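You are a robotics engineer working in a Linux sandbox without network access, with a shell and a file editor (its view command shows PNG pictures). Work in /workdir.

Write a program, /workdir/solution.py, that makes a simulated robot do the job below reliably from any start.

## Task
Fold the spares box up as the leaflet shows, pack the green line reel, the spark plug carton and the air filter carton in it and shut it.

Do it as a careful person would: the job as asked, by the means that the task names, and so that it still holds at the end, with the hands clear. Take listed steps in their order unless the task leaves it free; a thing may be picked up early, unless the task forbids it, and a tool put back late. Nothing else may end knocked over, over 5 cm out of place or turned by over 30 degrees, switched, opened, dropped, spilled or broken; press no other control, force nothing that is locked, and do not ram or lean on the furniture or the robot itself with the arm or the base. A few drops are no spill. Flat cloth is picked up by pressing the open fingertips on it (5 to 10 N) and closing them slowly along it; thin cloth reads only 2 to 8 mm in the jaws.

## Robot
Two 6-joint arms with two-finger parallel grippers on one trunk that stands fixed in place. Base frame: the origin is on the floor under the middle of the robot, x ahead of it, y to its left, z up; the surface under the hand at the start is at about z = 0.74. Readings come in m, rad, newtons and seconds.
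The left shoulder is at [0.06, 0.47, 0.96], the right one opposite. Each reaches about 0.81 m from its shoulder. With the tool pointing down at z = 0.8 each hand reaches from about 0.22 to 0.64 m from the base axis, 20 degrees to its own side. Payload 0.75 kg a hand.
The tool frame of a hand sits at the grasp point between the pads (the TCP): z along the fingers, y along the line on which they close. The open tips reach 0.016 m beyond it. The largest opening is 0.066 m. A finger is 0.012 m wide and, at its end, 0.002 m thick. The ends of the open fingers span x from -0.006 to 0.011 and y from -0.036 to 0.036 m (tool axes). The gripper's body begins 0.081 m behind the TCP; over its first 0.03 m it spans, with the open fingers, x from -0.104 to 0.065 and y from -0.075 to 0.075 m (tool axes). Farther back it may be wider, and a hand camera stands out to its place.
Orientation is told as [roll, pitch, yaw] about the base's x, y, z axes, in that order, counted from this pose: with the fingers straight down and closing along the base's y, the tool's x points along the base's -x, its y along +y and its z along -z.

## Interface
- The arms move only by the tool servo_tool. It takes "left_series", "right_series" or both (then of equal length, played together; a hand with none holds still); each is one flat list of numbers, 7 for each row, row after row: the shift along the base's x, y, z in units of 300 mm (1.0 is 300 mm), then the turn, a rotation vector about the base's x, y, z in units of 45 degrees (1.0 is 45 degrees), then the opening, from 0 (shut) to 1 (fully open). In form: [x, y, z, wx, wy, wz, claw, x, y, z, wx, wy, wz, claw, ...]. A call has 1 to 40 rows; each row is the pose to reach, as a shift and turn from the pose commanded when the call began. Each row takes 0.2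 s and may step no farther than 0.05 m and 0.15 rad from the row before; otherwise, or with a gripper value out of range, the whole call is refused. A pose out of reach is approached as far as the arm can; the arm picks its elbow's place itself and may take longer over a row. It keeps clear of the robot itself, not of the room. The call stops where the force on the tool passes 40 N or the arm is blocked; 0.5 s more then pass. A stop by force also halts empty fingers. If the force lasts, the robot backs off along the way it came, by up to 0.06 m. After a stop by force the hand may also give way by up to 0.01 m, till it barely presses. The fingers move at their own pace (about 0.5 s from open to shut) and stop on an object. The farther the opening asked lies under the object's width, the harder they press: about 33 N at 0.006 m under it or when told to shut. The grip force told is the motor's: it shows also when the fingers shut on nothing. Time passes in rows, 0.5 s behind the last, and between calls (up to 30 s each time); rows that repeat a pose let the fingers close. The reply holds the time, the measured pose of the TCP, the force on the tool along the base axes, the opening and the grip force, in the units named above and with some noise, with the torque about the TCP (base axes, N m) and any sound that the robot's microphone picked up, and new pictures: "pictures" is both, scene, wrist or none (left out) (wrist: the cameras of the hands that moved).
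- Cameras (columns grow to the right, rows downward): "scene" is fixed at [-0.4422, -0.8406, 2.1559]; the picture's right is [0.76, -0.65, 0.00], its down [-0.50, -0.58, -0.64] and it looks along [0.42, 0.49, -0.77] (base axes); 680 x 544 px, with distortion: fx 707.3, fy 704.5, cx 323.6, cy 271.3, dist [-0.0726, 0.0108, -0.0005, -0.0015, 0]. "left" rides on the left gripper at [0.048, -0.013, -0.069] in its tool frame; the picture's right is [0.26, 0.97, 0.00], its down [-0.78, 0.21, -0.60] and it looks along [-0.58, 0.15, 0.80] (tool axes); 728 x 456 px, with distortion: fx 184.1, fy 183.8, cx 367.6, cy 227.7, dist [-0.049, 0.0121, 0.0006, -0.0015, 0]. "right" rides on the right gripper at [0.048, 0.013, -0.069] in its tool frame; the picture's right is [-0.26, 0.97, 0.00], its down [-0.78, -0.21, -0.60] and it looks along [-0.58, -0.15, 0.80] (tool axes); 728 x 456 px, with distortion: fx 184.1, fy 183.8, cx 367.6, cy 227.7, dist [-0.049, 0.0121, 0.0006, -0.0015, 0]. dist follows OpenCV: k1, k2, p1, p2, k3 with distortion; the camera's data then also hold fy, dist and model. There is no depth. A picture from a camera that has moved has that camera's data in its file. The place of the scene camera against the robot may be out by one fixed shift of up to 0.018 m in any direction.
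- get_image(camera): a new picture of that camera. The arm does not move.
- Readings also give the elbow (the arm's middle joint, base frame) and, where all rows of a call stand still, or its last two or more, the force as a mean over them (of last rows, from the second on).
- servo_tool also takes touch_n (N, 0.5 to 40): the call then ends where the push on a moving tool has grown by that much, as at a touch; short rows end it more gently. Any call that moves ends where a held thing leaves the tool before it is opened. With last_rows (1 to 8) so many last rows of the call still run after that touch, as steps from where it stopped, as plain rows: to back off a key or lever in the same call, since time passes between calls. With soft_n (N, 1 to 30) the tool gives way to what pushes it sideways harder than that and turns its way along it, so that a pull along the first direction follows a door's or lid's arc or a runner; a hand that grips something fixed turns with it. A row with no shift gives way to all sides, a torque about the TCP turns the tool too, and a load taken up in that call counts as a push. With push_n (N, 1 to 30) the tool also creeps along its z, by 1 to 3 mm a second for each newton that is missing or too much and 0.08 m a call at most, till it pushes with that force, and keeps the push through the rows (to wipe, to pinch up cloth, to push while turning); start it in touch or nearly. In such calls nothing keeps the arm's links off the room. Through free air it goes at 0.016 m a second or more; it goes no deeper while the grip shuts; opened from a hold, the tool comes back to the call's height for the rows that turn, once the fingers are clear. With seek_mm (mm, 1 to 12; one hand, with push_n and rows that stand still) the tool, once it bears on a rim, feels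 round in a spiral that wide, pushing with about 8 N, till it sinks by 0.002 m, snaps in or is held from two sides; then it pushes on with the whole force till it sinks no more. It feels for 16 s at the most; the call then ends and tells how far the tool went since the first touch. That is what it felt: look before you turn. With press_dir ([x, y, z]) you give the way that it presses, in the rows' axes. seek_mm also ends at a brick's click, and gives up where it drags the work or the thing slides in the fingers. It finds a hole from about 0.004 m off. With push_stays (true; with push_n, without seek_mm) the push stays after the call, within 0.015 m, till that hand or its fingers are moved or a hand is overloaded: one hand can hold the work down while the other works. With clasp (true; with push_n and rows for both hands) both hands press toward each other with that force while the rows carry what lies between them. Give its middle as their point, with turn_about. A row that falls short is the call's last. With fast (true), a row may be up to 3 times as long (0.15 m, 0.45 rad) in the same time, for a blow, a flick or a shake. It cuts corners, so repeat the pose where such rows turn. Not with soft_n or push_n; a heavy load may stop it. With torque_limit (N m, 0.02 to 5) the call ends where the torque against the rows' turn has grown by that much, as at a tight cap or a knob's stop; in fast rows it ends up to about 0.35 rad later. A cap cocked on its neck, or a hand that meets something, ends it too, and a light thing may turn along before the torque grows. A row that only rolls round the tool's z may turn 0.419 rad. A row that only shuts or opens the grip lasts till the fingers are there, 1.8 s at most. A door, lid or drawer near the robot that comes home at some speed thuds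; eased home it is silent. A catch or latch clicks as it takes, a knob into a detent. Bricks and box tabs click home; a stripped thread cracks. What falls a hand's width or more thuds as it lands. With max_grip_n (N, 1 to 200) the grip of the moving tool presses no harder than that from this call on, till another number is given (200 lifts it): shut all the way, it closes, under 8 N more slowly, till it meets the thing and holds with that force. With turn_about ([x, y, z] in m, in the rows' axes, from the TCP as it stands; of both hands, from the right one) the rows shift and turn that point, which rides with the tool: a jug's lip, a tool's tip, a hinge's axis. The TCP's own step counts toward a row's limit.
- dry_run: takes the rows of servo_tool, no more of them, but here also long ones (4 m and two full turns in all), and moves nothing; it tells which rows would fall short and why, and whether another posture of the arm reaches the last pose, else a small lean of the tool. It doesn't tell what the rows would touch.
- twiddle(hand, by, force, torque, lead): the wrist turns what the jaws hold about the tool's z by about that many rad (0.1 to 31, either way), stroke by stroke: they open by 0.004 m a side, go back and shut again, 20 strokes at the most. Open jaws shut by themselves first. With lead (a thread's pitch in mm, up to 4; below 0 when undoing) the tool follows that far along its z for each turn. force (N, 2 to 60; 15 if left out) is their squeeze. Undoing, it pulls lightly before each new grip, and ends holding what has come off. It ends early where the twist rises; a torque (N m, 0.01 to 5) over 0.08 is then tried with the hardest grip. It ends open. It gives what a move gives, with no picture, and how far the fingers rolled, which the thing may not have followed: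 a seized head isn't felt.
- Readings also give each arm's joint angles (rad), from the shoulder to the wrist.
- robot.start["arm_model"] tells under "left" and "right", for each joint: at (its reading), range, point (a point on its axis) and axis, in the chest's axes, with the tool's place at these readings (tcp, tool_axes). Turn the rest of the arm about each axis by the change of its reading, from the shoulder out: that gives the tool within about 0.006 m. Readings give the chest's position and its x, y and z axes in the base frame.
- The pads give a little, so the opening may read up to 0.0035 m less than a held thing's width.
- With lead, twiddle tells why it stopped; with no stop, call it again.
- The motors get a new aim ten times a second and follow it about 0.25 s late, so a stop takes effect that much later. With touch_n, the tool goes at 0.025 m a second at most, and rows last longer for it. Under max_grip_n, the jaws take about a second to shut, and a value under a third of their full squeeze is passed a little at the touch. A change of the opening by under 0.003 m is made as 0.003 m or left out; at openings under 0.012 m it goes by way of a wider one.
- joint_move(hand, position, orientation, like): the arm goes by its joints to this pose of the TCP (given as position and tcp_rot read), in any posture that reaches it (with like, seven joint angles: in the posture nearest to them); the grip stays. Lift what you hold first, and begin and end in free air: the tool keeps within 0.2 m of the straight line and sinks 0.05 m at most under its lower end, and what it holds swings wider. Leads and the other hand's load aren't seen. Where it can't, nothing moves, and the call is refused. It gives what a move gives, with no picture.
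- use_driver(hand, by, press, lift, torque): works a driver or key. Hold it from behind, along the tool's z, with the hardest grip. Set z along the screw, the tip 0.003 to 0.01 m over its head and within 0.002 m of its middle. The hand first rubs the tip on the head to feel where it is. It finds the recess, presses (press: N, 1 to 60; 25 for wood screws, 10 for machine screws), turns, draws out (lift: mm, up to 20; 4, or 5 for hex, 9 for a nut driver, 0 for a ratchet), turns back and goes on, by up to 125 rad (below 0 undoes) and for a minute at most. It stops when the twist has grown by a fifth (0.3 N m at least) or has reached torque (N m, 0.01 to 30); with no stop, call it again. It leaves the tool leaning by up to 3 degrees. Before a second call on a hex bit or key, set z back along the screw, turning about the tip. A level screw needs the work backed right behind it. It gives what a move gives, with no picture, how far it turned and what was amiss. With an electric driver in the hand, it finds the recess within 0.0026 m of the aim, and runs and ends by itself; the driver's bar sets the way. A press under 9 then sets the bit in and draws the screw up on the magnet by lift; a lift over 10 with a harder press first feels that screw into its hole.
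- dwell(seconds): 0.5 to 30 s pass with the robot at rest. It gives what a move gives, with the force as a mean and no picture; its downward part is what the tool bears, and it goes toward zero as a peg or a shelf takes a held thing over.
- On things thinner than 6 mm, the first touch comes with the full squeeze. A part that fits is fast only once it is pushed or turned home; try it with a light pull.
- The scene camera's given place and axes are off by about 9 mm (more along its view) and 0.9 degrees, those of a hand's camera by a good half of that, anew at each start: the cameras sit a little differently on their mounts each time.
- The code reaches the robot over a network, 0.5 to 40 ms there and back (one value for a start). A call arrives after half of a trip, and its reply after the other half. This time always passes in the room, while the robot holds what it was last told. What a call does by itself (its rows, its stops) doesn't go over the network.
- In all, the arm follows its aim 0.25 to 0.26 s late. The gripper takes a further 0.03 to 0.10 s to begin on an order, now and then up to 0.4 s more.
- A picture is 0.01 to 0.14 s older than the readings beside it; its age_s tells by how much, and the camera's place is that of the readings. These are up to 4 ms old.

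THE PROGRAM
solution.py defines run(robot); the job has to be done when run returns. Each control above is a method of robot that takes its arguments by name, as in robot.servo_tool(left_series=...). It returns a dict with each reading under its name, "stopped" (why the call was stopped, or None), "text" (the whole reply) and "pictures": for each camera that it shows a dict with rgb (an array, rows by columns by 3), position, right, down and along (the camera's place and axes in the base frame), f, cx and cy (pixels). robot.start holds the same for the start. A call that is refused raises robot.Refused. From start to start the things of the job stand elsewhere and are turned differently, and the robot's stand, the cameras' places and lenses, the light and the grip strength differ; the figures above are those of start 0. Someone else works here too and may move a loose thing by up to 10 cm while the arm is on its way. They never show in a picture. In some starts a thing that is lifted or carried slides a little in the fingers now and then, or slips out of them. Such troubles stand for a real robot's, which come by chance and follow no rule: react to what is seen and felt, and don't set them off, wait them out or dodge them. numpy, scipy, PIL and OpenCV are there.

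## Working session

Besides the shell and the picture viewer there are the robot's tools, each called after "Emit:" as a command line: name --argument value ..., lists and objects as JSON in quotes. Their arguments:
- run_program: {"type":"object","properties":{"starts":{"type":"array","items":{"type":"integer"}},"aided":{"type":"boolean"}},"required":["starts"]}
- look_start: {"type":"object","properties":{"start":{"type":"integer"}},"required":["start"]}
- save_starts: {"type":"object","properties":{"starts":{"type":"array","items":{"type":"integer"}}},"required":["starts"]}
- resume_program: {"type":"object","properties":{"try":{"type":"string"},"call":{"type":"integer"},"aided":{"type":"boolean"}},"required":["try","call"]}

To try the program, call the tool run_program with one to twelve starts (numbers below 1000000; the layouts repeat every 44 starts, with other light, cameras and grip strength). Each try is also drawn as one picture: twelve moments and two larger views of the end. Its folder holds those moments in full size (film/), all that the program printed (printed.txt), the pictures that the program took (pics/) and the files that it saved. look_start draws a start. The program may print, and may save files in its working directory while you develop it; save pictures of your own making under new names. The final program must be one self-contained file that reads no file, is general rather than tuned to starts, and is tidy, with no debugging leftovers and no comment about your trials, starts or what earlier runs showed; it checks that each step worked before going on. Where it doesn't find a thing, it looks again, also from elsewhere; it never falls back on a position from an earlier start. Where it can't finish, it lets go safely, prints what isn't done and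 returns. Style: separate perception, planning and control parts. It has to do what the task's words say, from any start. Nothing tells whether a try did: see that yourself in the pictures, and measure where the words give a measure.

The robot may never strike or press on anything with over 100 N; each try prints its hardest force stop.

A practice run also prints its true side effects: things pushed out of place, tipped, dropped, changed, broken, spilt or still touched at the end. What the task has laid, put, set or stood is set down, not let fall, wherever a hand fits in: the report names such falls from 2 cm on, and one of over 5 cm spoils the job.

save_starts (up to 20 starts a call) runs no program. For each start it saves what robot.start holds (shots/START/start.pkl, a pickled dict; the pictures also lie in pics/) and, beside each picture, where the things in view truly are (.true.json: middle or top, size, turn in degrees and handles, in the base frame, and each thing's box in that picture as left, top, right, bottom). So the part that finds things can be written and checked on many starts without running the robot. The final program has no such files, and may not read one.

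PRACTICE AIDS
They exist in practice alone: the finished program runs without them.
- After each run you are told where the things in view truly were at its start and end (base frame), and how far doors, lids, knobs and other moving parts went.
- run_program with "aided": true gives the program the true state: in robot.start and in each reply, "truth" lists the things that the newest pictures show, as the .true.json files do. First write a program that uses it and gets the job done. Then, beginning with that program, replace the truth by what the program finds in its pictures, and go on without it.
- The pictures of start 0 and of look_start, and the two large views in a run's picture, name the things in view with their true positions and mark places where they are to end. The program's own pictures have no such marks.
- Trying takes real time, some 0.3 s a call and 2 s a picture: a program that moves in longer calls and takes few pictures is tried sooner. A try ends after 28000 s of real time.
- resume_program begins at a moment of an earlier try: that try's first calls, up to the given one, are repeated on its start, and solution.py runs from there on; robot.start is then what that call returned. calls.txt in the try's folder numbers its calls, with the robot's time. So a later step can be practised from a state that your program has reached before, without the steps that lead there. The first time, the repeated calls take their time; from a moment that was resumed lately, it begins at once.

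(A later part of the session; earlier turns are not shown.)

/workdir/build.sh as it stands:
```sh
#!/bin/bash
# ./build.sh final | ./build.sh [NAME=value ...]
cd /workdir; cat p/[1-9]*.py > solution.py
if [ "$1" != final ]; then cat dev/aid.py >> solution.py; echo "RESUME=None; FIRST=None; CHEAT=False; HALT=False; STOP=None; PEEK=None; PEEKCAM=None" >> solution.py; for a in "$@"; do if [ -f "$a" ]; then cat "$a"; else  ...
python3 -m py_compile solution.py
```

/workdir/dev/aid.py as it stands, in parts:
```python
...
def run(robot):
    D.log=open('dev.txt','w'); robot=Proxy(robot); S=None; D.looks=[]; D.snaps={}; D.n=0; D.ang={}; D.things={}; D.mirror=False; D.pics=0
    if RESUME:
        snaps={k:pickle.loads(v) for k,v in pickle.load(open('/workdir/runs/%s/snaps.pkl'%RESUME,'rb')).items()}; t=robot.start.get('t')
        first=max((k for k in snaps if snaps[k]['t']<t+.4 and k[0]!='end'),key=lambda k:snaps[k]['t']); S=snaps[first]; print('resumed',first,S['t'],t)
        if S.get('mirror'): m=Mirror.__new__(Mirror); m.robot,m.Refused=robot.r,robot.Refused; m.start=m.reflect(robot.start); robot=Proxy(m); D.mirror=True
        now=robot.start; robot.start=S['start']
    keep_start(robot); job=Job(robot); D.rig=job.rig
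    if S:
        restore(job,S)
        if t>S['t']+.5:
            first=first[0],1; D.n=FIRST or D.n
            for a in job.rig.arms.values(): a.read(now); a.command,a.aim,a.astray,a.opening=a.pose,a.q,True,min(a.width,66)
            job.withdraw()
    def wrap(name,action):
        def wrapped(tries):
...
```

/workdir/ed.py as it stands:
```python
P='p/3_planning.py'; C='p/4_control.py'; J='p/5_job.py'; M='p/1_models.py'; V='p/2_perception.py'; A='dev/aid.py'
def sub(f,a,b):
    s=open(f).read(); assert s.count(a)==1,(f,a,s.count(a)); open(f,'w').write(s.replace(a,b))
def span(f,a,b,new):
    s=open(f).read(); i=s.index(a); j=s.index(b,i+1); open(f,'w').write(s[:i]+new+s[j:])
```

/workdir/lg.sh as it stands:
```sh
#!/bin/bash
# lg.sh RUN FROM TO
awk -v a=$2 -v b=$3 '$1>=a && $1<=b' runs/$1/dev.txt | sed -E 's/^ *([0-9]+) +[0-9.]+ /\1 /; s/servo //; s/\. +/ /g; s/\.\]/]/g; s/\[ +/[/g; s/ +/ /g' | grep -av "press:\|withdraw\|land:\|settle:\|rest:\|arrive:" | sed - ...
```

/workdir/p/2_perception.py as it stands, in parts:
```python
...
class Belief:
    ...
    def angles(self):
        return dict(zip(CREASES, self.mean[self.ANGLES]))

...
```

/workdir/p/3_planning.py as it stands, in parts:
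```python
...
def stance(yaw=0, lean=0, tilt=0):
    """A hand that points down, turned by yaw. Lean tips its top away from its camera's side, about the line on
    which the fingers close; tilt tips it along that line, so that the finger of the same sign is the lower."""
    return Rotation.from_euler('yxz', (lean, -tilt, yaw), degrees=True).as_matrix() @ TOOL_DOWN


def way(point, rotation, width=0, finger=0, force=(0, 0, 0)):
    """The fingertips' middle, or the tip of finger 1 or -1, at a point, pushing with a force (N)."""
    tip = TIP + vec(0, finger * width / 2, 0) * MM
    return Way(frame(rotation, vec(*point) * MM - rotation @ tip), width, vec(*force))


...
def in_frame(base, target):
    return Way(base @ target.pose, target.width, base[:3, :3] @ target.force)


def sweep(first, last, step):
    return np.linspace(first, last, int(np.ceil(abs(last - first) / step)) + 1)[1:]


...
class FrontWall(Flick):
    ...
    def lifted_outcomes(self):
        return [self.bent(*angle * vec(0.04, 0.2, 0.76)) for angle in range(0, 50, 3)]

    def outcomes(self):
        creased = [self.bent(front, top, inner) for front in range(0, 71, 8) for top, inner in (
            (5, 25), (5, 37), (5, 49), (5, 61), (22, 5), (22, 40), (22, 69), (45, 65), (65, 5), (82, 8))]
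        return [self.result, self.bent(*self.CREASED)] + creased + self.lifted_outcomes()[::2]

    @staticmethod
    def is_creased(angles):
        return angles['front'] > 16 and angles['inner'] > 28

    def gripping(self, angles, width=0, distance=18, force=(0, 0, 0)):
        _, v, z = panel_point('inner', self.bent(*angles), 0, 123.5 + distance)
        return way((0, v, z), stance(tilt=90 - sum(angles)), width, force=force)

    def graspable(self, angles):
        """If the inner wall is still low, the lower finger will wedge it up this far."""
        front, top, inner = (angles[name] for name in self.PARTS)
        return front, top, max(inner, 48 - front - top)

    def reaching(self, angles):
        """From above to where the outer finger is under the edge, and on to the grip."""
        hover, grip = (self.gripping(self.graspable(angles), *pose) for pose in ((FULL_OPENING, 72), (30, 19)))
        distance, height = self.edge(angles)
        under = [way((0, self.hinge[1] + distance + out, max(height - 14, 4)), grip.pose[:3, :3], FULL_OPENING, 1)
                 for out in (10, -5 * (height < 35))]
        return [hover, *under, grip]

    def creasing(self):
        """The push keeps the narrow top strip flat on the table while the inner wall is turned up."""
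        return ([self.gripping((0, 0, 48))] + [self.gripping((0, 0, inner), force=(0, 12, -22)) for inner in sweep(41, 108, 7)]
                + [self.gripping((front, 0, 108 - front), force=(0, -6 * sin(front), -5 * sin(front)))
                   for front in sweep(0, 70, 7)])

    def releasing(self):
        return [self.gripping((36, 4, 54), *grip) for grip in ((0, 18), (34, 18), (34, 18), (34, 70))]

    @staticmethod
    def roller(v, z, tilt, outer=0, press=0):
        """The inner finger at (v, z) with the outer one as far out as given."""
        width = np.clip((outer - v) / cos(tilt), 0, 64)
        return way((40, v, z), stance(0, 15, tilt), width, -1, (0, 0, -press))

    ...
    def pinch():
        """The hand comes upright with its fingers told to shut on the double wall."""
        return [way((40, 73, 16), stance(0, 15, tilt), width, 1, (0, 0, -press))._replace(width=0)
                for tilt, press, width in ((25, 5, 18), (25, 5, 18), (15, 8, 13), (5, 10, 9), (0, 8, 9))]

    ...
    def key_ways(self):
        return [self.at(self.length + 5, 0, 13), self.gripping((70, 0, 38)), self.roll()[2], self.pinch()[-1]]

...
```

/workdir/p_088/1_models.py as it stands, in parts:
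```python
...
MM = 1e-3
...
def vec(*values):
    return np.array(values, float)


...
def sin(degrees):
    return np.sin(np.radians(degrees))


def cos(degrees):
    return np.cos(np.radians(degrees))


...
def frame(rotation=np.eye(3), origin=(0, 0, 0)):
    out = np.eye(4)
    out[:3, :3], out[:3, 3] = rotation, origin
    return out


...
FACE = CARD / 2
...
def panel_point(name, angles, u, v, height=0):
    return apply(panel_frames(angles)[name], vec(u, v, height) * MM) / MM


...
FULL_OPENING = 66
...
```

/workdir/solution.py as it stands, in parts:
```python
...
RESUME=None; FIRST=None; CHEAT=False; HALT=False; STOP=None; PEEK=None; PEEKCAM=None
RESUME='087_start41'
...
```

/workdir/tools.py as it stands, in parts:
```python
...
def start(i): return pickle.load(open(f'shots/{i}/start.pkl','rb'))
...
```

```bash
cd /workdir && cat p/2_perception.py
```

```text
# ======================================================================================================
# Perception: the hands' cameras, the box, the table and the spares
# ======================================================================================================

class View:
    """One picture of a hand's camera, undistorted, with the arm's joint readings and with colour cues."""

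    def __init__(self, picture, camera, q):
        self.camera, self.q = camera, q
        self.K = np.array([[picture['f'], 0, picture['cx']], [0, picture['fy'], picture['cy']], [0, 0, 1.]])
        rgb = cv2.undistort(np.ascontiguousarray(picture['rgb']), self.K, np.array(picture['dist'], float))
        self.size = rgb.shape[:2]
        self.colour = cv2.GaussianBlur(rgb.astype(np.float32), (0, 0), 0.7)
        logs = np.log(self.colour + 4)
        self.light = self.colour.max(-1)
        self.red, self.blue = logs[..., 0] - logs[..., 1], logs[..., 2] - logs[..., 1]
        if camera.table_tint is None:
            greenish = (np.abs(self.red + 0.25) < 0.18) & (np.abs(self.blue + 0.15) < 0.25) & (self.light > 60)
            camera.table_tint = [np.median(cue[greenish]) for cue in (self.red, self.blue, self.light)]
        red, blue, light = camera.table_tint
        self.table = ((self.red < 0.55 * red) & (self.red > red - 0.22) & (np.abs(self.blue - blue) < 0.17)
                      & (self.light > 0.35 * light))
        self.card = (self.red > 0.3 * red) & (self.red < red + 0.7) & (self.blue < blue + 0.1) & (self.light > 45)
        self.evidence = self.card.astype(np.float32) - self.table

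    def edge_costs(self):
        """For each pixel, how badly a border between two surfaces would fit there; 0 on the fingers and the like."""
        logs = np.log(self.colour + 15)
        contrast = np.minimum(np.hypot(cv2.Sobel(logs, -1, 1, 0), cv2.Sobel(logs, -1, 0, 1)).max(-1), 1)
        known = cv2.morphologyEx(np.abs(self.evidence), cv2.MORPH_CLOSE, np.ones((5, 5)))
        return cv2.erode(known, np.ones((3, 3))) * (0.6 - 2 * cv2.dilate(contrast, np.ones((2, 2))))

    def pose(self, joint_error):
        return self.camera.kinematics.forward(self.q + joint_error) @ self.camera.mount

    def project(self, points):
        return points[..., :2] / np.maximum(points[..., 2:], 1e-3) * self.K[[0, 1], [0, 1]] + self.K[:2, 2]

    def on_level(self, pose, pixels, height):
        """Where the pixels' rays meet a level plane; rays that never do land far away."""
        xy = (np.asarray(pixels, float) - self.K[:2, 2]) / self.K[[0, 1], [0, 1]]
        rays = np.concatenate([xy, np.ones_like(xy[..., :1])], -1) @ pose[:3, :3].T
        return pose[:2, 3] + rays[..., :2] * (height - pose[2, 3]) / np.minimum(rays[..., 2:], -1e-3)

    def inside(self, pixels, margin=0):
        return np.all((pixels >= margin) & (pixels < vec(*self.size[::-1]) - 1 - margin), -1)


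def sample(image, pixels):
    """The image at a two-dimensional array of pixels; 0 outside."""
    pixels = np.clip(pixels, -9, 9999).astype(np.float32)
    return cv2.remap(image.astype(np.float32, copy=False), pixels[..., 0], pixels[..., 1], cv2.INTER_LINEAR)


def normals(pixels, ahead):
    tangent = ahead - pixels
    return tangent[:, ::-1] * (1, -1) / (np.linalg.norm(tangent, axis=1, keepdims=True) + 1e-9)


def find_borders(pixels, normal, reach, inside, outside, cue):
    """Along each normal, the offset of the nearest step from one mask to another, placed where the cue has
    fallen half way; and whether there is one."""
    steps = np.arange(-reach - 3, reach + 3.1, 0.5)
    inside, outside, cue = (sample(image, pixels[:, None] + normal[:, None] * steps[:, None])
                            for image in (inside, outside, cue))
    middle = (cue[:, :-13] + cue[:, 13:]) / 2
    before, after = cue[:, 6:-7] - middle, cue[:, 7:-6] - middle
    good = (inside[:, :-13] > 0.5) & (outside[:, 13:] > 0.5) & (before >= 0) & (after < 0)
    offset = steps[6:-7] + 0.5 * before / np.maximum(before - after, 1e-3)
    best = np.arange(len(good)), np.argmin(np.where(good, np.abs(offset), 1e3), 1)
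    return offset[best], good[best]


def robust_step(residual, jacobian, scale, state, trust=1.):
    """One reweighted Gauss-Newton step and its covariance, for a state in units of its prior spread."""
    weight = np.full(len(residual), trust / scale ** 2)
    for _ in range(6):
        normal = (jacobian.T * weight) @ jacobian + np.eye(len(state))
        step = np.linalg.solve(normal, (jacobian.T * weight) @ residual - state)
        weight = trust / scale ** 2 / (1 + ((residual - jacobian @ step) / (0.6 * scale)) ** 2) ** 1.5
    return step, np.linalg.inv(normal)


class Camera:
    """A hand's camera: how it sits on the tool and in what colour it shows the table."""

    # The fingers as the camera sees them (tool x, outward from the pad, tool z), the one on its side first.
    FINGERS = np.array([[(15.4, 8.7, -10), (9.5, 0, 15.4), (-0.9, -0.1, 15.4), (-7.2, 1.4, -10)],
                        [(14.9, 8.3, -10), (9.3, -0.6, 15.4), (-0.9, -0.5, 15.4), (-8.2, 0.7, -10)]])

    def __init__(self, hand, kinematics, picture, tool):
        self.hand, self.kinematics, self.table_tint = hand, kinematics, None
        u, _, vt = np.linalg.svd(np.array([picture['right'], picture['down'], picture['along']], float).T)
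        self.mount = self.told_mount = inverse(tool) @ frame(u @ vt, picture['position'])

    def finger_outlines(self):
        points, along, side = [], [], np.sign(self.told_mount[1, 3])
        spacings = np.linspace(0, .9, 10), np.linspace(.2, .8, 6), np.linspace(.1, 1, 10)
        for sign, outline in zip((side, -side), self.FINGERS):
            corners = (outline + (0, FULL_OPENING / 2, 0)) * (1, sign, 1) * MM
            for a, b, shares in zip(corners, corners[1:], spacings):
                points += [a + (b - a) * share for share in shares]
                along += [unit(b - a)] * len(shares)
        return np.array(points), np.array(along)

    def calibrate(self, views):
        """Corrects the mount by where the fully open fingers show; they are what is dark in all the views.
        Returns the share of their outline that fits."""
        points, along = self.finger_outlines()
        light = np.max([view.light for view in views], 0)

        def mount(x):
            return frame(self.told_mount[:3, :3] @ rot(x[3:] * 0.01), self.told_mount[:3, 3] + x[:3] * 4 * MM)

        def seen(x, points):
            return views[0].project(apply(inverse(mount(x)), points))

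        def fit(x, dark):
            for reach in (24, 16, 10, 6, 3, 2, 2):
                pixels = seen(x, points)
                normal = normals(pixels, seen(x, points + along * 1e-4))
                middle = np.repeat(pixels.reshape(2, -1, 2).mean(1), len(pixels) // 2, 0)
                normal *= np.sign(np.sum((pixels - middle) * normal, 1, keepdims=True))
                offset, found = find_borders(pixels, normal, reach, dark, ~dark, -light)
                jacobian = np.stack([np.sum((seen(x + d, points) - pixels) * normal, 1) / 1e-3
                                     for d in np.eye(6) * 1e-3], 1)
                step, _ = robust_step(offset[found], jacobian[found], max(0.7, reach / 3), x)
                x = x + step
            return np.mean(found & (np.abs(offset - jacobian @ step) < 0.7)), x

        guesses = np.r_[np.zeros((1, 6)), np.eye(3, 6) * 1.5, np.eye(3, 6) * -1.5]
        share, x = max((fit(x, light < level) for level in (105, 85, 125, 65, 150) for x in guesses),
                       key=lambda result: result[0])
        self.mount = mount(x)
        return share


def fill(mask, view, polygon):
    """Draws a polygon given in the camera's frame, as far as it lies before the lens."""
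    near, kept = 0.012, []
    for a, b in zip(polygon, np.roll(polygon, -1, 0)):
        if a[2] >= near:
            kept.append(a)
        if (a[2] >= near) != (b[2] >= near):
            kept.append(a + (b - a) * (near - a[2]) / (b[2] - a[2]))
    if len(kept) > 2:
        cv2.fillPoly(mask, [np.round(view.project(np.array(kept)) * 8).astype(np.int32)], 1, shift=3)


def card_mask(view, box_in_camera, angles):
    mask = np.zeros(view.size, np.uint8)
    for name, place in panel_frames(angles).items():
        outline = np.array(PANELS[name].outline, float)
        for height in (-FACE, FACE):
            fill(mask, view, apply(box_in_camera @ place, np.c_[outline, np.full(len(outline), height)] * MM))
    return mask


def silhouette(view, box_in_camera, angles):
    """The flat points on the card's outer contour, their panels, pixels and outward normals in the picture."""
    def seen(shift):
        return view.project(apply(box_in_camera, folded(angles, OUTLINE + shift)))

    pixels = seen(0)
    normal = normals(pixels, seen(OUTLINE_ALONG * 1e-4))
    normal *= np.sign(np.sum((seen(np.cross(OUTLINE_ALONG, UP) * MM) - pixels) * normal, 1, keepdims=True))
    rise = seen(UP * FACE * MM) - pixels
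    face = np.sign(np.sum(rise * normal, 1, keepdims=True))
    points, pixels = OUTLINE + face * UP * FACE * MM, pixels + face * rise
    beyond = sample(card_mask(view, box_in_camera, angles), pixels[:, None] + normal[:, None] * vec(2.5, 4)[:, None])
    keep = view.inside(pixels, 5) & (apply(box_in_camera, folded(angles))[:, 2] > 0.02) & (beyond.max(1) < 0.3)
    return points[keep], OUTLINE_OWNER[keep], pixels[keep], normal[keep]


class Belief:
    """A Kalman filter over the box's place, its crease angles and the errors of the arms' joint readings.

    A reading's error has a lasting part, and play that is new at each look."""

    PLACE, ANGLES = np.arange(3), np.arange(3, 17)
    OFFSET = {'left': np.arange(17, 23), 'right': np.arange(23, 29)}
    PLAY = {'left': np.arange(29, 35), 'right': np.arange(35, 41)}
    OFFSET_SPREAD = vec(15, 12, 12, 35, 35, 35) * 1e-3
    PLAY_SPREAD = vec(3, 3, 4, 8, 8, 8) * 1e-3

    def __init__(self):
        self.mean = np.zeros(41)
        self.cov = np.diag(np.r_[0.02, 0.02, 0.1, np.full(14, 0.7), np.tile(self.OFFSET_SPREAD, 2),
                                 np.tile(self.PLAY_SPREAD, 2)] ** 2)

    def copy(self):
        other = Belief()
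        other.mean, other.cov = self.mean.copy(), self.cov.copy()
        return other

    @property
    def place(self):
        return self.mean[self.PLACE]

    @property
    def box(self):
        return level_frame(*self.place, TABLE + FACE * MM)

    @property
    def angles(self):
        return dict(zip(CREASES, self.mean[self.ANGLES]))

    def joint_error(self, hand):
        return self.mean[self.OFFSET[hand]] + self.mean[self.PLAY[hand]]

    def camera_pose(self, view):
        return view.pose(self.joint_error(view.camera.hand))

    def box_in_camera(self, view):
        return inverse(self.camera_pose(view)) @ self.box

    def reset(self, index, mean, spread):
        self.mean[index] = mean
        self.cov[index], self.cov[:, index] = 0, 0
        self.cov[index, index] = np.square(spread)

    def expect_place(self, place):
        self.reset(self.PLACE, place, (0.015, 0.015, 0.08))

    def expect_angles(self, angles, spread=4.):
        for name, angle in angles.items():
            self.reset(self.ANGLES[CREASES.index(name)], angle, spread)

    def unsettle(self):
        """A hand has touched the box, which may have shifted and flexed."""
        self.expect_place(self.place)
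        self.cov[self.ANGLES, self.ANGLES] += np.where(self.mean[self.ANGLES] > 8, 2., 0.5) ** 2

    def fit(self, view, unknown=()):
        """Takes in the contour of the card against the table, leaving out what hangs on unknown creases.
        Returns how many contour points agree."""
        hand = view.camera.hand
        self.reset(self.PLAY[hand], 0, self.PLAY_SPREAD)
        prior, root = self.mean, np.linalg.cholesky(self.cov)
        left_out = np.array([hangs_on(name, unknown) for name in PANELS])
        cue, x = view.colour[..., 0] - view.colour[..., 1], np.zeros(len(prior))
        for reach in (32, 24, 16, 10, 6, 4, 3, 2):
            points, owner, pixels, normal = silhouette(view, self.box_in_camera(view), self.angles)
            if len(points) < 10:
                self.mean = prior
                return 0
            offset, found = find_borders(pixels, normal, reach, view.card, view.table, cue)
            found &= ~left_out[owner]
            jacobian = self.contour_jacobian(view, points[found], owner[found], normal[found]) @ root
            step, spread = robust_step(offset[found], jacobian, max(1., reach / 3), x, trust=0.3)
            x = x + step
            self.mean = prior + root @ x
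        self.cov = root @ spread @ root.T + np.diag(np.diag(self.cov)) * 1e-6
        return int(np.sum(np.abs(offset[found] - jacobian @ step) < 1))

    def contour_jacobian(self, view, points, owner, normal):
        def outward(belief):
            pixels = view.project(apply(belief.box_in_camera(view), folded(belief.angles, points, owner)))
            return np.sum(pixels * normal, 1)

        hand, start = view.camera.hand, outward(self)
        jacobian = np.zeros((len(points), len(self.mean)))
        for index in np.r_[self.PLACE, self.ANGLES, self.OFFSET[hand]]:
            other = self.copy()
            other.mean[index] += 1e-5
            jacobian[:, index] = (outward(other) - start) / 1e-5
        jacobian[:, self.PLAY[hand]] = jacobian[:, self.OFFSET[hand]]
        return jacobian

    def contradiction(self, view):
        """The share of the card's expected area in which the picture plainly shows the table."""
        mask = cv2.erode(card_mask(view, self.box_in_camera(view), self.angles), np.ones((7, 7))) > 0
        return view.table[mask].sum() / (np.abs(view.evidence[mask]).sum() + 500)


def search_box(belief, views, places):
    """Of the places (x, y, yaw), a few distinct ones at which the card and the table around it are seen best."""
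    angles = belief.angles
    centres = np.array([[*np.mean(panel.outline, 0), 0] for panel in PANELS.values()]) * MM
    on_card = folded(angles, (0.75 * OUTLINE + 0.25 * centres[OUTLINE_OWNER]))[::6]
    rim = folded(angles)
    rim, outward = rim[::4], np.cross(OUTLINE_ALONG, UP)[::4]
    around = rim + outward * 12 * MM
    around = around[np.linalg.norm(around[:, None, :2] - rim[:, :2], axis=2).min(1) > 11 * MM] * (1, 1, 0)
    flat = cv2.convexHull((rim[:, :2] / MM).astype(np.float32))
    around = around[[cv2.pointPolygonTest(flat, tuple(point[:2] / MM), True) < 0 for point in around]]
    points, weights = np.r_[on_card, around], np.r_[np.ones(len(on_card)), np.full(len(around), -2.)]
    scores = np.zeros(len(places))
    for view in views:
        to_camera = inverse(belief.camera_pose(view))
        evidence = cv2.GaussianBlur(view.evidence, (0, 0), 2)
        for part in np.array_split(np.arange(len(places)), len(places) // 4000 + 1):
            heights = np.broadcast_to(points[:, 2:] + TABLE, (len(part), len(points), 1))
            world = np.concatenate([placed(places[part], points), heights], -1)
            scores[part] += sample(evidence, view.project(apply(to_camera, world))) @ weights
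    best = []
    for _ in range(6):
        best.append(places[np.argmax(scores)])
        apart = places - best[-1]
        scores[(np.hypot(apart[:, 0], apart[:, 1]) < 0.04) & (np.cos(apart[:, 2]) > cos(20))] = -np.inf
    return best


def locate_box(belief, views, places):
    """The belief with the box where its contour fits best, and the number of contour points that agree."""
    results = []
    for place in search_box(belief, views, places):
        trial = belief.copy()
        trial.expect_place(place)
        results.append((trial, sum(trial.fit(view) for view in views)))
    return max(results, key=lambda result: result[1])


def flat_map():
    """The flat blank at one pixel a mm, each panel drawn in its number (from 1 on)."""
    image = np.zeros((600, 600), np.uint8)
    for number, panel in enumerate(PANELS.values(), 1):
        cv2.fillPoly(image, [np.round(np.add(panel.outline, 300)).astype(np.int32)], number)
    return image


FLAT_MAP = flat_map()


def cast(rays, box_in_camera, angles, chosen, behind=(0, np.inf)):
    """For each ray the number of the first of the chosen panels that it meets, and at what depth."""
    numbers, depths = behind
    for index, place in enumerate(panel_frames(angles).values()):
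        if chosen[index]:
            to_panel = inverse(box_in_camera @ place)
            along = rays @ to_panel[:3, :3].T
            depth = -to_panel[2, 3] / (along[:, 2] + 1e-9)
            u, v = np.clip((to_panel[:2, 3] + along[:, :2] * depth[:, None]) / MM + 300.5, 0, 599).astype(int).T
            met = (FLAT_MAP[v, u] == index + 1) & (depth > 0) & (depth < depths)
            numbers, depths = np.where(met, index + 1, numbers), np.where(met, depth, depths)
    return numbers, depths


def borders(numbers, angles):
    """Where, in a picture of panel numbers, one sheet meets another. Panels that lie in one plane are one sheet."""
    sheets = {None: 0, 'base': 1}
    for number, name in enumerate(CREASES, 2):
        sheets[name] = sheets[PANELS[name].parent] if abs(angles[name]) < 35 else number
    image = np.array(list(sheets.values()))[numbers]
    return (np.diff(image, axis=0, append=image[-1:]) != 0) | (np.diff(image, axis=1, append=image[:, -1:]) != 0)


class Patch:
    """The part of a picture in which some creases' panels may show, sampled on a grid."""

    def __init__(self, belief, view, options, table):
        self.view, self.moving = view, np.array([hangs_on(name, options[0]) for name in PANELS])
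        reached = np.concatenate([folded({**belief.angles, **option})[self.moving[OUTLINE_OWNER]] for option in options])
        reached = view.project(apply(belief.box_in_camera(view), reached))
        first, last = np.clip([reached.min(0) - 8, reached.max(0) + 8], 0, vec(*view.size[::-1]) - 1)
        columns, rows = (np.arange(a, b + 0.1, 1.5) for a, b in zip(first, last))
        pixels, self.shape = grid(columns, rows).astype(int), (len(columns), len(rows))
        self.evidence, self.shade, self.edge = (image[pixels[:, 1], pixels[:, 0]] for image in (
            view.evidence, np.log(view.light + 15), view.edge_costs()))
        self.over_table = table.rim_distance(view.on_level(belief.camera_pose(view), pixels, TABLE)) > 0.01
        self.rays = np.c_[(pixels - view.K[:2, 2]) / view.K[[0, 1], [0, 1]], np.ones(len(pixels))]

    def misfits(self, belief, options=({},)):
        """For each set of angles, how many samples it fails to explain. Each panel should show as card of an even
        brightness with sharp borders, and what lies beside the panels as table."""
        box, card, totals = belief.box_in_camera(self.view), self.evidence > 0, []
        fixed = cast(self.rays, box, belief.angles, ~self.moving)
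        for angles in ({**belief.angles, **option} for option in options):
            numbers = cast(self.rays, box, angles, self.moving, fixed)[0]
            cost = np.where(numbers > 0, self.evidence < 0, card * np.where(self.over_table, 1, 0.3))
            for number in np.unique(numbers[(numbers > 0) & card]):
                on = (numbers == number) & card
                unevenness = (self.shade[on] - np.median(self.shade[on])) / 0.25
                cost[on] = np.minimum(unevenness ** 2, 0.8) + 0.08 * self.moving[number - 1]
            totals.append(cost.sum() + self.edge[borders(numbers.reshape(self.shape), angles).ravel()].sum())
        return np.array(totals)


def distinct(options, count=5):
    """The first few sets of angles that differ much from each other."""
    chosen = []
    for option in options:
        if all(max(abs(angle - other.get(name, angle)) for name, angle in option.items()) > 10 for other in chosen):
            chosen.append(option)
    return chosen[:count]


def best_outcome(belief, views, options, table, credit):
    """The belief with that set of crease angles which explains the pictures best, and its support.

    The sets are ranked with the box placed by its other panels alone; the best ones are then fitted in full.
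    The first set has some credit."""
    probe = belief.copy()
    probe.expect_angles(options[0])
    for view in views:
        probe.fit(view, unknown=options[0])
    patches = [Patch(probe, view, options, table) for view in views]
    ranking = np.argsort(sum(patch.misfits(probe, options) for patch in patches))
    results = []
    for option in [options[0]] + distinct([options[k] for k in ranking]):
        trial = belief.copy()
        trial.expect_place(probe.place)
        trial.expect_angles(option)
        support = sum(trial.fit(view) for view in views)
        misfit = sum(patch.misfits(trial)[0] for patch in patches)
        results.append((misfit - 7 * support - credit * (not results), trial, support))
    return min(results, key=lambda result: result[0])[1:]


class TableMap:
    """Where the table is, and where other things stand on it."""

    CELL, CORNER, SHAPE = 0.004, vec(0.1, -0.66), (170, 330)

    def __init__(self, belief, views):
        cells = self.CORNER + grid(*(np.arange(n) for n in self.SHAPE)).reshape(*self.SHAPE, 2) * self.CELL
        points = np.dstack([cells, np.full(self.SHAPE, TABLE)])
        green = np.zeros(self.SHAPE, bool)
        for view in views:
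            green |= sample(view.table, view.project(apply(inverse(belief.camera_pose(view)), points))) > 0.9
        free = cv2.morphologyEx(green.astype(np.uint8), cv2.MORPH_OPEN, np.ones((3, 3)))
        self.draw(free, apply(belief.box, folded(belief.angles)), 3)
        _, labels, stats, _ = cv2.connectedComponentsWithStats(free)
        self.free = (labels == 1 + np.argmax(stats[1:, cv2.CC_STAT_AREA])).astype(np.uint8)
        self.top = cv2.fillConvexPoly(np.zeros_like(free), cv2.convexHull(cv2.findNonZero(self.free)), 1)
        self.to_rim = self.signed_distance(self.top)
        self.update_obstacles()

    def draw(self, image, points, margin):
        hull = cv2.convexHull(np.round((points[:, :2] - self.CORNER) / self.CELL).astype(np.int32)[:, ::-1].copy())
        cv2.fillConvexPoly(image, hull, 1)
        cv2.polylines(image, [hull], True, 1, 2 * margin)

    def signed_distance(self, mask):
        inside, outside = (cv2.distanceTransform(m.astype(np.uint8), cv2.DIST_L2, 5) for m in (mask > 0, mask == 0))
        return np.minimum(inside - outside, 99) * self.CELL

    def update_obstacles(self):
        taken = cv2.morphologyEx(self.top - self.free * self.top, cv2.MORPH_OPEN, np.ones((5, 5)))
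        self.to_obstacle = self.signed_distance(taken == 0)

    def discount(self, spares):
        """The spares are kept track of by themselves, so they are no obstacles of the map."""
        for name, place in spares.items():
            self.draw(self.free, apply(place, spare_hull(name)), 7)
        self.update_obstacles()

    def look_up(self, distances, points):
        cell = np.clip(np.round((points[..., :2] - self.CORNER) / self.CELL), 0, vec(*distances.shape) - 1).astype(int)
        return distances[cell[..., 0], cell[..., 1]]

    def rim_distance(self, points):
        return self.look_up(self.to_rim, points)

    def obstacle_distance(self, points):
        return self.look_up(self.to_obstacle, points)


def spare_blobs(view, name):
    """The pixels of each patch in the spare's colour, with the print and glare that belong to it."""
    red, blue = view.red - view.camera.table_tint[0], view.blue - view.camera.table_tint[1]
    pale = (view.light > 110) & (red > 0.06) & (blue > np.minimum(0.07, -0.04 - view.camera.table_tint[1]))
    surely, likely = {REEL: ((red < -0.2) & (blue < -0.2), (red < -0.12) & (blue < -0.12)),
                      PLUG: ((blue > 0.33) & (red < 0.1), (blue > 0.22) & (red < 0.2) | pale & (red < 0.3)),
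                      FILTER: ((red > 0.55) & (red + blue > 0.55),
                               (red > 0.4) & (red + blue > 0.38) | pale & (blue < 0.25))}[name]
    mask = cv2.morphologyEx(((surely | likely) & (view.light > 45)).astype(np.uint8), cv2.MORPH_OPEN, np.ones((3, 3)))
    labels = cv2.connectedComponents(cv2.dilate(mask, np.ones((3, 3))))[1] * mask
    seeds = np.bincount(labels[surely], minlength=1)
    return [np.argwhere(labels == label)[:, ::-1] for label in np.flatnonzero(seeds >= 12) if label]


def find_spare(view, pose, name, table, floor=TABLE):
    """The spare's frame and how badly its shape fits (m), or None. Pose is the camera's."""
    hull, to_camera = spare_hull(name), inverse(pose)
    directions = np.c_[cos(np.arange(0, 360, 15)), sin(np.arange(0, 360, 15))]
    results = []
    for pixels in spare_blobs(view, name):
        middle = view.on_level(pose, pixels.mean(0), floor + 0.012)
        if len(pixels) < 60 or table.rim_distance(middle) < 0 or not view.inside(pixels, 2).all():
            continue
        extent = (pixels @ directions.T).max(0) + 0.5
        scale = apply(to_camera, vec(*middle, floor))[2] / view.K[0, 0]

        def misfit(x):
            seen = view.project(apply(to_camera @ level_frame(*x, floor), hull))
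            return ((seen @ directions.T).max(0) - extent) * scale

        fits = [least_squares(misfit, (*middle, yaw), loss='soft_l1', f_scale=MM, x_scale=(MM, MM, 0.03))
                for yaw in (np.arange(4) * np.pi / 4 if name != REEL else [0])]
        best = min(fits, key=lambda fit: fit.cost)
        results.append((level_frame(*best.x, floor), float(np.sqrt(np.mean(best.fun ** 2)))))
    return min(results, key=lambda result: result[1], default=None)


def see_spare(belief, view, name, table):
    """Like find_spare, for a spare that lies on the table or on the floor of the box."""
    sighting = find_spare(view, belief.camera_pose(view), name, table)
    if sighting and np.all(np.abs((inverse(belief.box) @ sighting[0])[:2, 3]) < (0.08, 0.07)):
        return find_spare(view, belief.camera_pose(view), name, table, TABLE + CARD * MM)
    return sighting


def nearest_alike(name, place, earlier):
    """Of the frames that describe a spare equally well, the one turned most like an earlier one."""
    turn = rotvec(place[:3, :3] @ earlier[:3, :3].T)[2]
    turn = 0 if name == REEL else (turn + np.pi / 2) % np.pi - np.pi / 2
    return frame(rot(UP * turn) @ earlier[:3, :3], place[:3, 3])


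def track_box(belief, views, table, outcomes, credit):
    """The belief after new pictures. Outcomes are the sets of angles that some creases may have taken meanwhile."""
    for lost in (False, True):
        trial = belief.copy()
        if lost:
            around = grid(*[np.arange(-0.12, 0.121, 0.012)] * 2, np.radians(np.arange(-42, 43, 6)))
            trial = locate_box(trial, views, trial.place + around)[0]
        if outcomes:
            trial, support = best_outcome(trial, views, outcomes, table, credit)
        else:
            support = sum(trial.fit(view) for view in views)
        if support >= 25 and max(trial.contradiction(view) for view in views) < 0.04:
            return trial
    raise Trouble('the box does not look as expected')
```

```bash
cd /workdir && ls runs | tail -30; ./lg.sh 089_start41 205 300; diff p_088/3_planning.py p/3_planning.py
```

```text
080_start11
080_start14
080_start2
080_start20
080_start36
080_start4
081_start2
082_start2
083_start4
084_start2
085_start17
085_start20
085_start24
085_start29
085_start36
085_start9
086_start17
086_start20
086_start24
086_start29
086_start36
086_start9
087_start20
087_start24
087_start26
087_start29
087_start33
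087_start41
088_start41
089_start41
205 == folding the front 0
207 look r (0.388, 0.038, -10.0, 0) err [-5.5 2.8 -0.1] 
215 look l (0.39, 0.041, -10.0, 0) err [-3.7 0.9 -0.7] 
219 crease_front:2032>flick:1997 l n3 w65.8 F[-2 2 2] tip[3 138 8] H[2 1 24] 
220 crease_front:2032>flick:1997 l n2 w65.8 F[-2 2 1] tip[3 138 6] H[3 2 24] 
221 crease_front:2032>flick:1999 l n11 w66.1 F[3 13 -2] tip[-1 130 6] r n11 w59.9 F[0 -7 13] tip[-2 -46 5] 
222 crease_front:2032>flick:2002 l n14 w66.1 F[4 5 4] tip[1 94 55] H[-0 -6 12] inner=19 top=55
223 crease_front:2032>flick:2003 l n7 w65.8 F[0 0 -3] tip[-2 133 72] r n7 w59.6 F[2 3 20] tip[-3 -46 4] inner=4 top=23
225 look l (0.389, 0.035, -12.0, 0) err [-2.3 2.4 0.8] front 1/-0 top 6/23 inner 26/4
225 off [-2 2 1] top 6/23 inner 26/4
227 look l (0.389, 0.035, -12.0, 0) err [-3.9 1.2 0.4] top 5/23 inner 25/4
231 roll_front:2050>crease_front:2036 l n7 w30.2 F[-2 1 2] tip[3 138 16] H[1 2 22] front=1 inner=6 top=24
232 crease_front:2037>set_fingers:1643 l n3 w2.0 F[-3 0 3] tip[4 135 17] H[2 3 21] front=-0 inner=14 top=32
233 roll_front:2050>crease_front:2039 l n37 w2.0 F[-3 13 5] tip[3 91 62] H[1 2 23] front=50 inner=30 top=30
234 dwell nt:2050>crease_front:2040>dwell:1570 H[-1 1 24] front=50
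235 roll_front:2050>crease_front:2043 l n10 w33.9 F[0 -0 -2] tip[-2 108 96] H[-0 2 23] front=24 inner=40 top=24
237 look l (0.388, 0.035, -11.0, 0) err [-9.9 5.5 0.2] front 31/24 top 5/24 inner 49/40 NS 86/82
241 roll_front:2053 l n27 w32.5 F[-7 9 19] tip[51 64 38] H[-0 1 22] FS=92 FFE=105 front=64 inner=106 top=16 NS=92 NFE=108
242 roll_front:2055 l n12 w33.9 F[-7 10 28] tip[52 66 45] H[1 1 24] front=66
243 roll_front:2056>set_fingers:1643 l n2 w34.4 F[-1 6 31] tip[52 65 44] H[-0 0 24] inner=99 top=24
243 TROUBLE ding the front 0 the front wall is not pinched double fold:1974>roll_front:2057
243 front@205 66s 0.390 0.032 -13 FS=92 FFE=106 front=66 inner=99 top=24 NS=92 NFE=108
243 END t=400 pics=5
88a89,92
>     def overlook(self):
>         """From straight above a lifted edge looks much like a flat one; the end panels have room beyond them."""
>         return self.at(self.length + 45 * abs(self.out[1]), 65)
> 
239c243
<         return ([self.gripping((0, 0, 48))] + [self.gripping((0, 0, inner), force=(0, 9, -15)) for inner in sweep(41, 108, 7)]
---
>         return ([self.gripping((0, 0, 48))] + [self.gripping((0, 0, inner), force=(0, 12, -22)) for inner in sweep(41, 108, 7)]
253c257,258
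<         """Close to the inner wall's crease, where a push raises the front wall rather than bending that crease."""
---
>         """The inner finger pushes close to the inner wall's crease. If the top strip gives way to that, the outer
>         finger, which follows low behind, takes the front wall along."""
255c260,261
<         return self.roller(v, z, 30, v + np.interp(front, (40, 70), (0, 52)))
---
>         tilt = np.interp(front, (35, 65), (45, 60))
>         return self.roller(v, z, tilt, v + min(38 * sin(tilt), z - 10) * cos(tilt) / sin(tilt))
266c272
<         return [self.roller(*point) for point in ((48, 55, 30, 82), (43, 48, 30, 77), (41, 40, 30, 75, 2),
---
>         return [self.roller(*point) for point in ((48, 55, 48, 76), (43, 48, 38, 75), (41, 40, 32, 75, 2),
```

```bash
cd /workdir && python3 - <<'E'
from ed import *
span(P,"    @staticmethod\n    def roller(","    @staticmethod\n    def pinch():",'''    @staticmethod
    def behind(front, push=0):
        """The outer finger behind the front wall; the inner one is held so high that the inner wall passes under it."""
        _, v, z = panel_point('front', {'front': front}, 0, 108, -FACE)
        return way((40, v, z), stance(0, 15, np.interp(front, (25, 70), (54, 68))), FULL_OPENING, 1,
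                   (0, -push * sin(front), push * cos(front)))

    def entry(self, angles):
        """From outside and above to before the gap under the front wall."""
        under = self.behind(max(angles['front'] - 16, 10))
        return [in_frame(frame(origin=vec(0, v, z) * MM), under) for v, z in ((50, 50), (16, 0))]

    def rise(self, angles):
        first = max(angles['front'] - 16, 10)
        return [self.behind(first)] + [self.behind(front, min((front - first) / 4, 7)) for front in sweep(first, 90, 8)]

    @staticmethod
    def roll():
        """The inner finger takes the inner wall down and round, while the outer one keeps the front wall upright."""
        return [way((40, v, z), stance(0, 15, tilt), (74 - v) / cos(tilt), -1, (0, -push, -press))
                for v, z, tilt, push, press in ((52, 78, 63, 7, 0), (49, 67, 53, 7, 0), (45, 56, 39, 6, 1), (43, 48, 31, 4, 1),
                                                (41, 40, 30, 2, 2), (44, 32, 28, 0, 3), (51, 25, 25, 0, 4))]

''')
sub(P,"self.gripping((70, 0, 38)), self.roll()[2], self.pinch()[-1]]","self.gripping((70, 0, 38)), self.roll()[4], self.pinch()[-1]]")
E
cat dev/mock.py | head -90
```

```text
exec(open('t18.py').read().split('if __name__')[0])
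import inspect
class FakeRobot:
    class Refused(Exception): pass
    def __init__(s,i): s.start=start_of(i)
def where():
    return '>'.join('%s:%d'%(f.function,f.lineno) for f in inspect.stack()[2:7][::-1] if f.filename.endswith('5_job.py'))
class MockRig(Rig):
    rows=0; calls=0; pics=0; notes=None; pending=None
    def note(s,k,v,lim):
        if v<lim:
            key=(s.task,k,where()); s.notes[key]=min(s.notes.get(key,1),v)
    def call(s,method,hands,**a):
        s.calls+=1
        if method=='servo_tool':
            for h in HANDS:
                if h+'_series' in a:
                    R=np.array(a[h+'_series']).reshape(-1,7); P=np.r_[np.zeros((1,7)),R]
                    d=np.linalg.norm(np.diff(P[:,:3],axis=0),axis=1).max()*.3
                    t=max(np.linalg.norm(rotvec(rot(x[3:6]*np.pi/4)@rot(y[3:6]*np.pi/4).T)) for x,y in zip(P[1:],P))
                    s.note('step',.05-d,0); s.note('turn',.15-t,0); s.note('open',min(R[:,6].min(),1-R[:,6].max()),0)
                    arm=s.arms[h]
                    if inspect.stack()[1].function=='lift':
                        arm.q=arm.kinematics.solve(frame(origin=R[-1,:3]*.3)@arm.kinematics.forward(arm.q),arm.q)[0]
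                    elif not (h==s.holder and s.holding): arm.q=arm.aim
                    arm.pose=arm.kinematics.forward(arm.q); arm.width=arm.opening or max(min(arm.width,3),1)
            s.rows+=len(R)+2.5
        if method=='dwell': s.rows+=a['seconds']*5
    def jump(s,hand,q):
        super().jump(hand,q); a=s.arms[hand]; a.q=q; a.pose=a.kinematics.forward(q); s.rows+=4
    def picture(s,h): s.pics+=1
    def look(s,*hands,outcomes=(),credit=0):
        s.pics+=len(hands)
        if s.pending and outcomes: s.belief.expect_angles(s.pending); s.pending=None
        return []
    def set_fingers(s,hand,width,rows=3,**o):
        super().set_fingers(hand,width,rows,**o)
        if width==0 and 'push_n' not in o: s.arms[hand].width=s.held or (8 if o.get('max_grip_n')==10 else 3)
        return s.arms[hand].width
    held=0; free=False; holding=False
    def move(s,ways,base=None,step=30,turn=.11,free=False,**o):
        s.free=free; s.holding='hold' in o; super().move(ways,base,step,turn,free,**o)
        if s.held: s.arms[s.held_by].width=s.held
        for h,W in ways.items():
            if np.any(W[-1].force):
                a=s.arms[h]; a.q=a.kinematics.solve((s.belief.box if base is None else base)@W[-1].pose,a.q)[0]; a.pose=a.kinematics.forward(a.q)
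    def keep_apart(s,paths,count):
        inward=np.cross(UP,OUTLINE_ALONG); card=apply(s.belief.box,np.concatenate([folded(s.belief.angles,OUTLINE+inward*d*MM)[::2] for d in(0,15)])); card=np.c_[card,np.full(len(card),FACE*MM)]
        for row in range(count):
            B={}
            for h in HANDS:
                arm=s.arms[h]; _,w,q=paths[h][row] if h in paths else arm.still(); B[h]=S=arm_spheres(arm.kinematics,q,w)
                if h not in paths: continue
                xo,zo=S[:,0]-.165,S[:,2]-.835; s.note(h+' bench',(np.where(zo>0,np.hypot(np.maximum(xo,0),zo),xo)-S[:,3])[:-7].min(),.008)
                s.note(h+' body-table',(S[FINGER_SPHERES:,2]-S[FINGER_SPHERES:,3]).min()-TABLE,.004)
                foot=S[:,:2]-np.outer(S[:,2]-TABLE,(.55,0)); m=(S[:,0]>.42)&(foot[:,0]>.36)&(S[:,2]-S[:,3]<TABLE+.27)
                s.note(h+' leaflet',np.where(m,s.table.obstacle_distance(foot)-S[:,3],1).min(),.002)
                s.note(h+' roll',3.05-abs(q[5]),0)
                s.note(h+' reach',.6-np.linalg.norm(S[-8,:3]-arm.kinematics.shoulder),0)
                s.note(h+' body-card',clearance(S[FINGER_SPHERES:],card),.002)
                if s.free:
                    s.note(h+' finger-card',clearance(S[:FINGER_SPHERES],card),-.0005)
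                    o=[apply(T,spare_hull(n)) for n,T in s.job.spares.items() if n!=s.job.moving]
                    o=np.concatenate(o); s.note(h+' spare',clearance(S,np.c_[o,np.zeros(len(o))]),.002)
            s.note('hands',clearance(B['left'],B['right']),.004)
class MockJob(Job):
    moving=None
    def __init__(s,i):
        super().__init__(FakeRobot(i)); s.i=i; s.rig.__class__=MockRig; s.rig.notes={}; s.rig.job=s; s.ev=[]
    def survey(s,tries):
        b,M,S=pickle.load(open('/tmp/map%d.pkl'%s.i,'rb')); T=truth_of(s.i)
        S={n:level_frame(*T[n]['centre'][:2],np.radians(T[n]['yaw']),TABLE) if n in T else S[n] for n in SIZES}
        b.mean[3:]=0; M.free[:int((max(.45,b.place[0]+.13)-.1)/M.CELL),:int((.45+.66)/M.CELL)]=1
        if s.i not in(26,33): M.free[:,int((.1+.66)/M.CELL):]=1; M.top[int((b.place[0]-.1)/M.CELL):int((b.place[0]+.15)/M.CELL),60:290]=1
        M.to_rim=M.signed_distance(M.top); M.discount(S)
        s.rig.belief,s.rig.table,s.spares=b,M,S; s.room=Room(M,{h:a.kinematics for h,a in s.rig.arms.items()})
        for h in HANDS:
            a=s.rig.arms[h]; s.rig.jump(h,a.kinematics.posture(survey_way(h,1).pose,a.q)[0])
        s.set_line(); s.ev.append('line %.2f'%s.line)
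    def set_line(s): s.line=s.room.front_line(FOLDS,s.angles,s.rig.belief.place)+.07
    def spot_spares(s,views,names=SLOTS): return list(names)
    def flick(s,step):
        s.rig.pending={'front':0,'top':4,'inner':20} if isinstance(step,FrontWall) else {step.crease:15}
        super().flick(step)
    def fold(s,steps,tries):
        s.step=steps[0]; super().fold(steps,tries)
    def bend(s,step,tries):
        super().bend(step,tries); s.rig.belief.expect_angles(step.result)
    def swing_ear(s,step,tries):
        super().swing_ear(step,tries); s.rig.belief.expect_angles(step.result)
```

```bash
cd /workdir && (timeout 500 python3 dev/mock.py 41 2 14 4 > /tmp/m1.txt 2>&1 & timeout 500 python3 dev/mock.py 35 20 10 26 > /tmp/m2.txt 2>&1; wait); grep -h -i "front\b\|^[0-9]\|error\|Trouble" /tmp/m1.txt /tmp/m2.txt | cut -c1-200 | head -50
```

```text
41 cpu 33 sim 834 s pics 102 calls 405 line 0.32 line(0.38 0.33) plug(0.29 0.33) filter(0.47 0.33) drag(near side 0.395 0.070 -14) drag(front 0.335 0.030 -2) drag(near wing 0.355 0.040 6) line(0.33 0.
2 cpu 32 sim 820 s pics 98 calls 388 line 0.25 line(0.38 0.27) plug(0.47 0.27) filter(0.38 0.36) drag(far side 0.390 -0.060 0) drag(far front ear 0.345 0.010 6) line(0.32 -0.02) plug(0.38 0.01) filter
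14 cpu 33 sim 877 s pics 110 calls 432 line 0.29 line(0.38 0.30) plug(0.47 0.30) filter(0.56 0.30) drag(far side 0.420 -0.070 -4) drag(near side 0.435 0.040 12) drag(far back ear 0.400 -0.070 4) drag(
4 cpu 32 sim 846 s pics 106 calls 409 line 0.25 line(0.38 0.27) plug(0.38 0.36) filter(0.47 0.26) drag(far side 0.325 -0.100 0) drag(near side 0.380 -0.080 0) drag(far front ear 0.350 0.010 -2) drag(n
35 cpu 35 sim 886 s pics 114 calls 442 line 0.32 line(0.38 0.34) plug(0.47 0.34) filter(0.56 0.34) drag(far side 0.430 -0.070 -6) drag(near side 0.440 0.080 4) drag(front 0.400 0.030 6) drag(far back 
20 cpu 33 sim 815 s pics 98 calls 389 line 0.25 line(0.38 0.27) plug(0.29 0.27) filter(0.47 0.27) drag(far side 0.375 -0.090 8) drag(far front ear 0.345 0.010 6) line(0.32 -0.02) plug(0.38 0.01) filte
10 cpu 33 sim 857 s pics 106 calls 410 line 0.24 line(0.38 0.25) plug(0.29 0.25) filter(0.38 0.34) drag(far side 0.320 -0.100 8) drag(near side 0.370 -0.100 0) drag(far front ear 0.345 -0.000 0) drag(
26 cpu 32 sim 902 s pics 106 calls 419 line 0.42 line(0.38 0.43) plug(NO) plug(0.26 -0.11) plug(0.29 0.43) filter(NO) filter(0.26 -0.11) filter(0.38 0.52) drag(far side 0.390 -0.060 0) drag(far front 
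```

```bash
cd /workdir && cat /tmp/m1.txt /tmp/m2.txt | grep -v "^[0-9]" | cut -c1-220 | head -50
```

```text
    folding the near side        right roll           -4.3 flick:274
    folding the near side        right roll           -4.3 flick:281
    folding the near side        right roll           -4.3 flick:284
    folding the near side        right roll           -4.3 flick:286
    folding the near side        right roll           -4.3 flick:289
    folding the near side        right roll           -4.3 flick:290
    folding the near side        right roll           -4.3 flick:292
    folding the near side        right roll           -4.3 bend:298
    folding the near side        right roll           -4.3 bend:299
```

```bash
cd /workdir && python3 - <<'E'
from ed import *
sub(A,"""    if RESUME:
        snaps=""","""    if RESUME:
        import glob
        def match(f):
            return min(abs(pickle.loads(v)['t']-robot.start['t']) for v in pickle.load(open(f,'rb')).values())
        folder=RESUME if '_start' in RESUME else min((f for r in RESUME.split() for f in glob.glob('/workdir/runs/%s_start*/snaps.pkl'%r)),key=match).split('/')[-2]; print(folder)
        snaps=""")
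sub(A,"open('/workdir/runs/%s/snaps.pkl'%RESUME,'rb')","open('/workdir/runs/%s/snaps.pkl'%folder,'rb')")
E
./build.sh HALT=True "RESUME='087'" "STOP='back ear'" && grep -a "== folding the front 0" runs/087_*/dev.txt
```

```text
runs/087_start20/dev.txt: 223  359.6 == folding the front 0
runs/087_start24/dev.txt: 235  375.0 == folding the front 0
runs/087_start26/dev.txt: 326  523.7 == folding the front 0
runs/087_start29/dev.txt: 217  346.8 == folding the front 0
runs/087_start33/dev.txt: 238  405.2 == folding the front 0
runs/087_start41/dev.txt: 205  333.4 == folding the front 0
```

Emit:
resume_program --try "087_start41" --call 205 --aided true

```text
start 41: the program ran to its end; ended at 402 s after 39 calls; force stops 0; side effects: spares box is still touched; spares box inner is still touched; picture: runs/090_start41/film.png
truly, at the start (base frame, m): spares box middle [0.333, -0.122, 0.741], turned 174.0 degrees; green line reel middle [0.235, 0.107, 0.749], turned -84.0 degrees; spares box inside top [0.333, -0.123, 0.743], turned 174.0 degrees; spark plug carton middle [0.3, 0.1, 0.749], turned -94.0 degrees; air filter carton middle [0.441, 0.15, 0.748], turned -98.0 degrees; spares box left side middle [0.437, -0.132, 0.741], turned to 0.0 degrees (shut 90.0, open 0.0); spares box leaflet middle [0.587, -0.162, 0.873], turned -92.0 degrees; spares box left back ear middle [0.428, -0.225, 0.741], turned to 0.0 degrees (shut 90.0, open 0.0); spares box back wall middle [0.324, -0.215, 0.741], turned to -0.0 degrees (shut 90.0, open 0.0); spares box left front ear middle [0.446, -0.035, 0.741], turned to -0.0 degrees (shut 90.0, open 0.0); spares box front wall middle [0.343, -0.028, 0.741], turned to -0.0 degrees (shut 90.0, open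 0.0); spares box wall top middle [0.345, -0.002, 0.741], turned to -0.0 degrees (shut 90.0, open 0.0); spares box right side middle [0.23, -0.111, 0.741], turned to 0.0 degrees (shut 90.0, open 0.0); spares box inner wall middle [0.348, 0.023, 0.741], turned to 0.0 degrees (shut 90.0, open 0.0); spares box left lid wing middle [0.409, -0.316, 0.741], turned to 0.0 degrees (shut 90.0, open 0.0); spares box lid middle [0.315, -0.304, 0.741], turned to -0.0 degrees (shut 90.0, open 0.0)
truly, at the end (base frame, m): spares box middle [0.388, 0.033, 0.741], turned 168.0 degrees; green line reel middle [0.332, 0.332, 0.749], turned -84.0 degrees; spares box inside top [0.387, 0.031, 0.743], turned 168.0 degrees; spark plug carton middle [0.263, 0.331, 0.749], turned -94.0 degrees; air filter carton middle [0.393, 0.33, 0.748], turned -99.0 degrees; spares box left front ear middle [0.454, 0.084, 0.766], turned to 98.4 degrees (shut 90.0, open 0.0); spares box back wall middle [0.369, -0.06, 0.742], turned to 0.0 degrees (shut 90.0, open 0.0); spares box wall top middle [0.401, 0.099, 0.788], turned to 58.0 degrees (shut 90.0, open 0.0); spares box inner wall middle [0.396, 0.076, 0.783], turned to 50.0 degrees (shut 90.0, open 0.0); spares box front wall middle [0.402, 0.103, 0.764], turned to 90.9 degrees (shut 90.0, open 0.0); spares box left side middle [0.469, 0.016, 0.764], turned to 85.9 degrees (shut 90.0, open 0.0); spares box left back ear middle [0.453, -0.076, 0.764], turned to -6.8 degrees (shut 90.0, open 0.0); spares box right back ear middle [0.285, -0.042, 0.764], turned to -4.2 degrees (shut 90.0, open 0.0); spares box right side middle [0.306, 0.049, 0.764], turned to 85.8 degrees (shut 90.0, open 0.0); spares box right front ear middle [0.347, 0.107,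 0.766], turned to 98.0 degrees (shut 90.0, open 0.0); spares box lid middle [0.351, -0.147, 0.742], turned to -0.0 degrees (shut 90.0, open 0.0)
truly, parts that move: spares box left side turns from 90 (shut) to 0 (open) degrees: 0 at the start, 0 to 85.9 on the way, 85.9 at the end; spares box left back ear turns from 90 (shut) to 0 (open) degrees: 0 at the start, -6.8 to 0 on the way, -6.8 at the end; spares box back wall turns from 90 (shut) to 0 (open) degrees: -0 at the start, -0 to 0.1 on the way, 0 at the end; spares box left front ear turns from 90 (shut) to 0 (open) degrees: -0 at the start, -0 to 113.2 on the way, 98.4 at the end; spares box front wall turns from 90 (shut) to 0 (open) degrees: -0 at the start, -0 to 92.8 on the way, 90.9 at the end; spares box wall top turns from 90 (shut) to 0 (open) degrees: -0 at the start, -0.1 to 58 on the way, 58 at the end; spares box right side turns from 90 (shut) to 0 (open) degrees: 0 at the start, 0 to 85.8 on the way, 85.8 at the end; spares box inner wall turns from 90 (shut) to 0 (open) degrees: 0 at the start, 0 to 57.2 on the way, 50 at the end
087_start41
resumed ('folding the front', 0) 333.4 333.4
225 off [-3.  2.  1.] inner 26/5 top 5/22
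242 STOP roll_front:2053 row 12 (left hand): the held thing left the tool; the commanded pose is no
244 TROUBLE ding the front 0 the front wall is not pinched double fold:1972>roll_front:2055
244 front@205 69s 0.388 0.033 -12 FS=86 FFE=98 front=91 inner=50 top=58 NS=86 NFE=98
244 END t=402 pics=5
```

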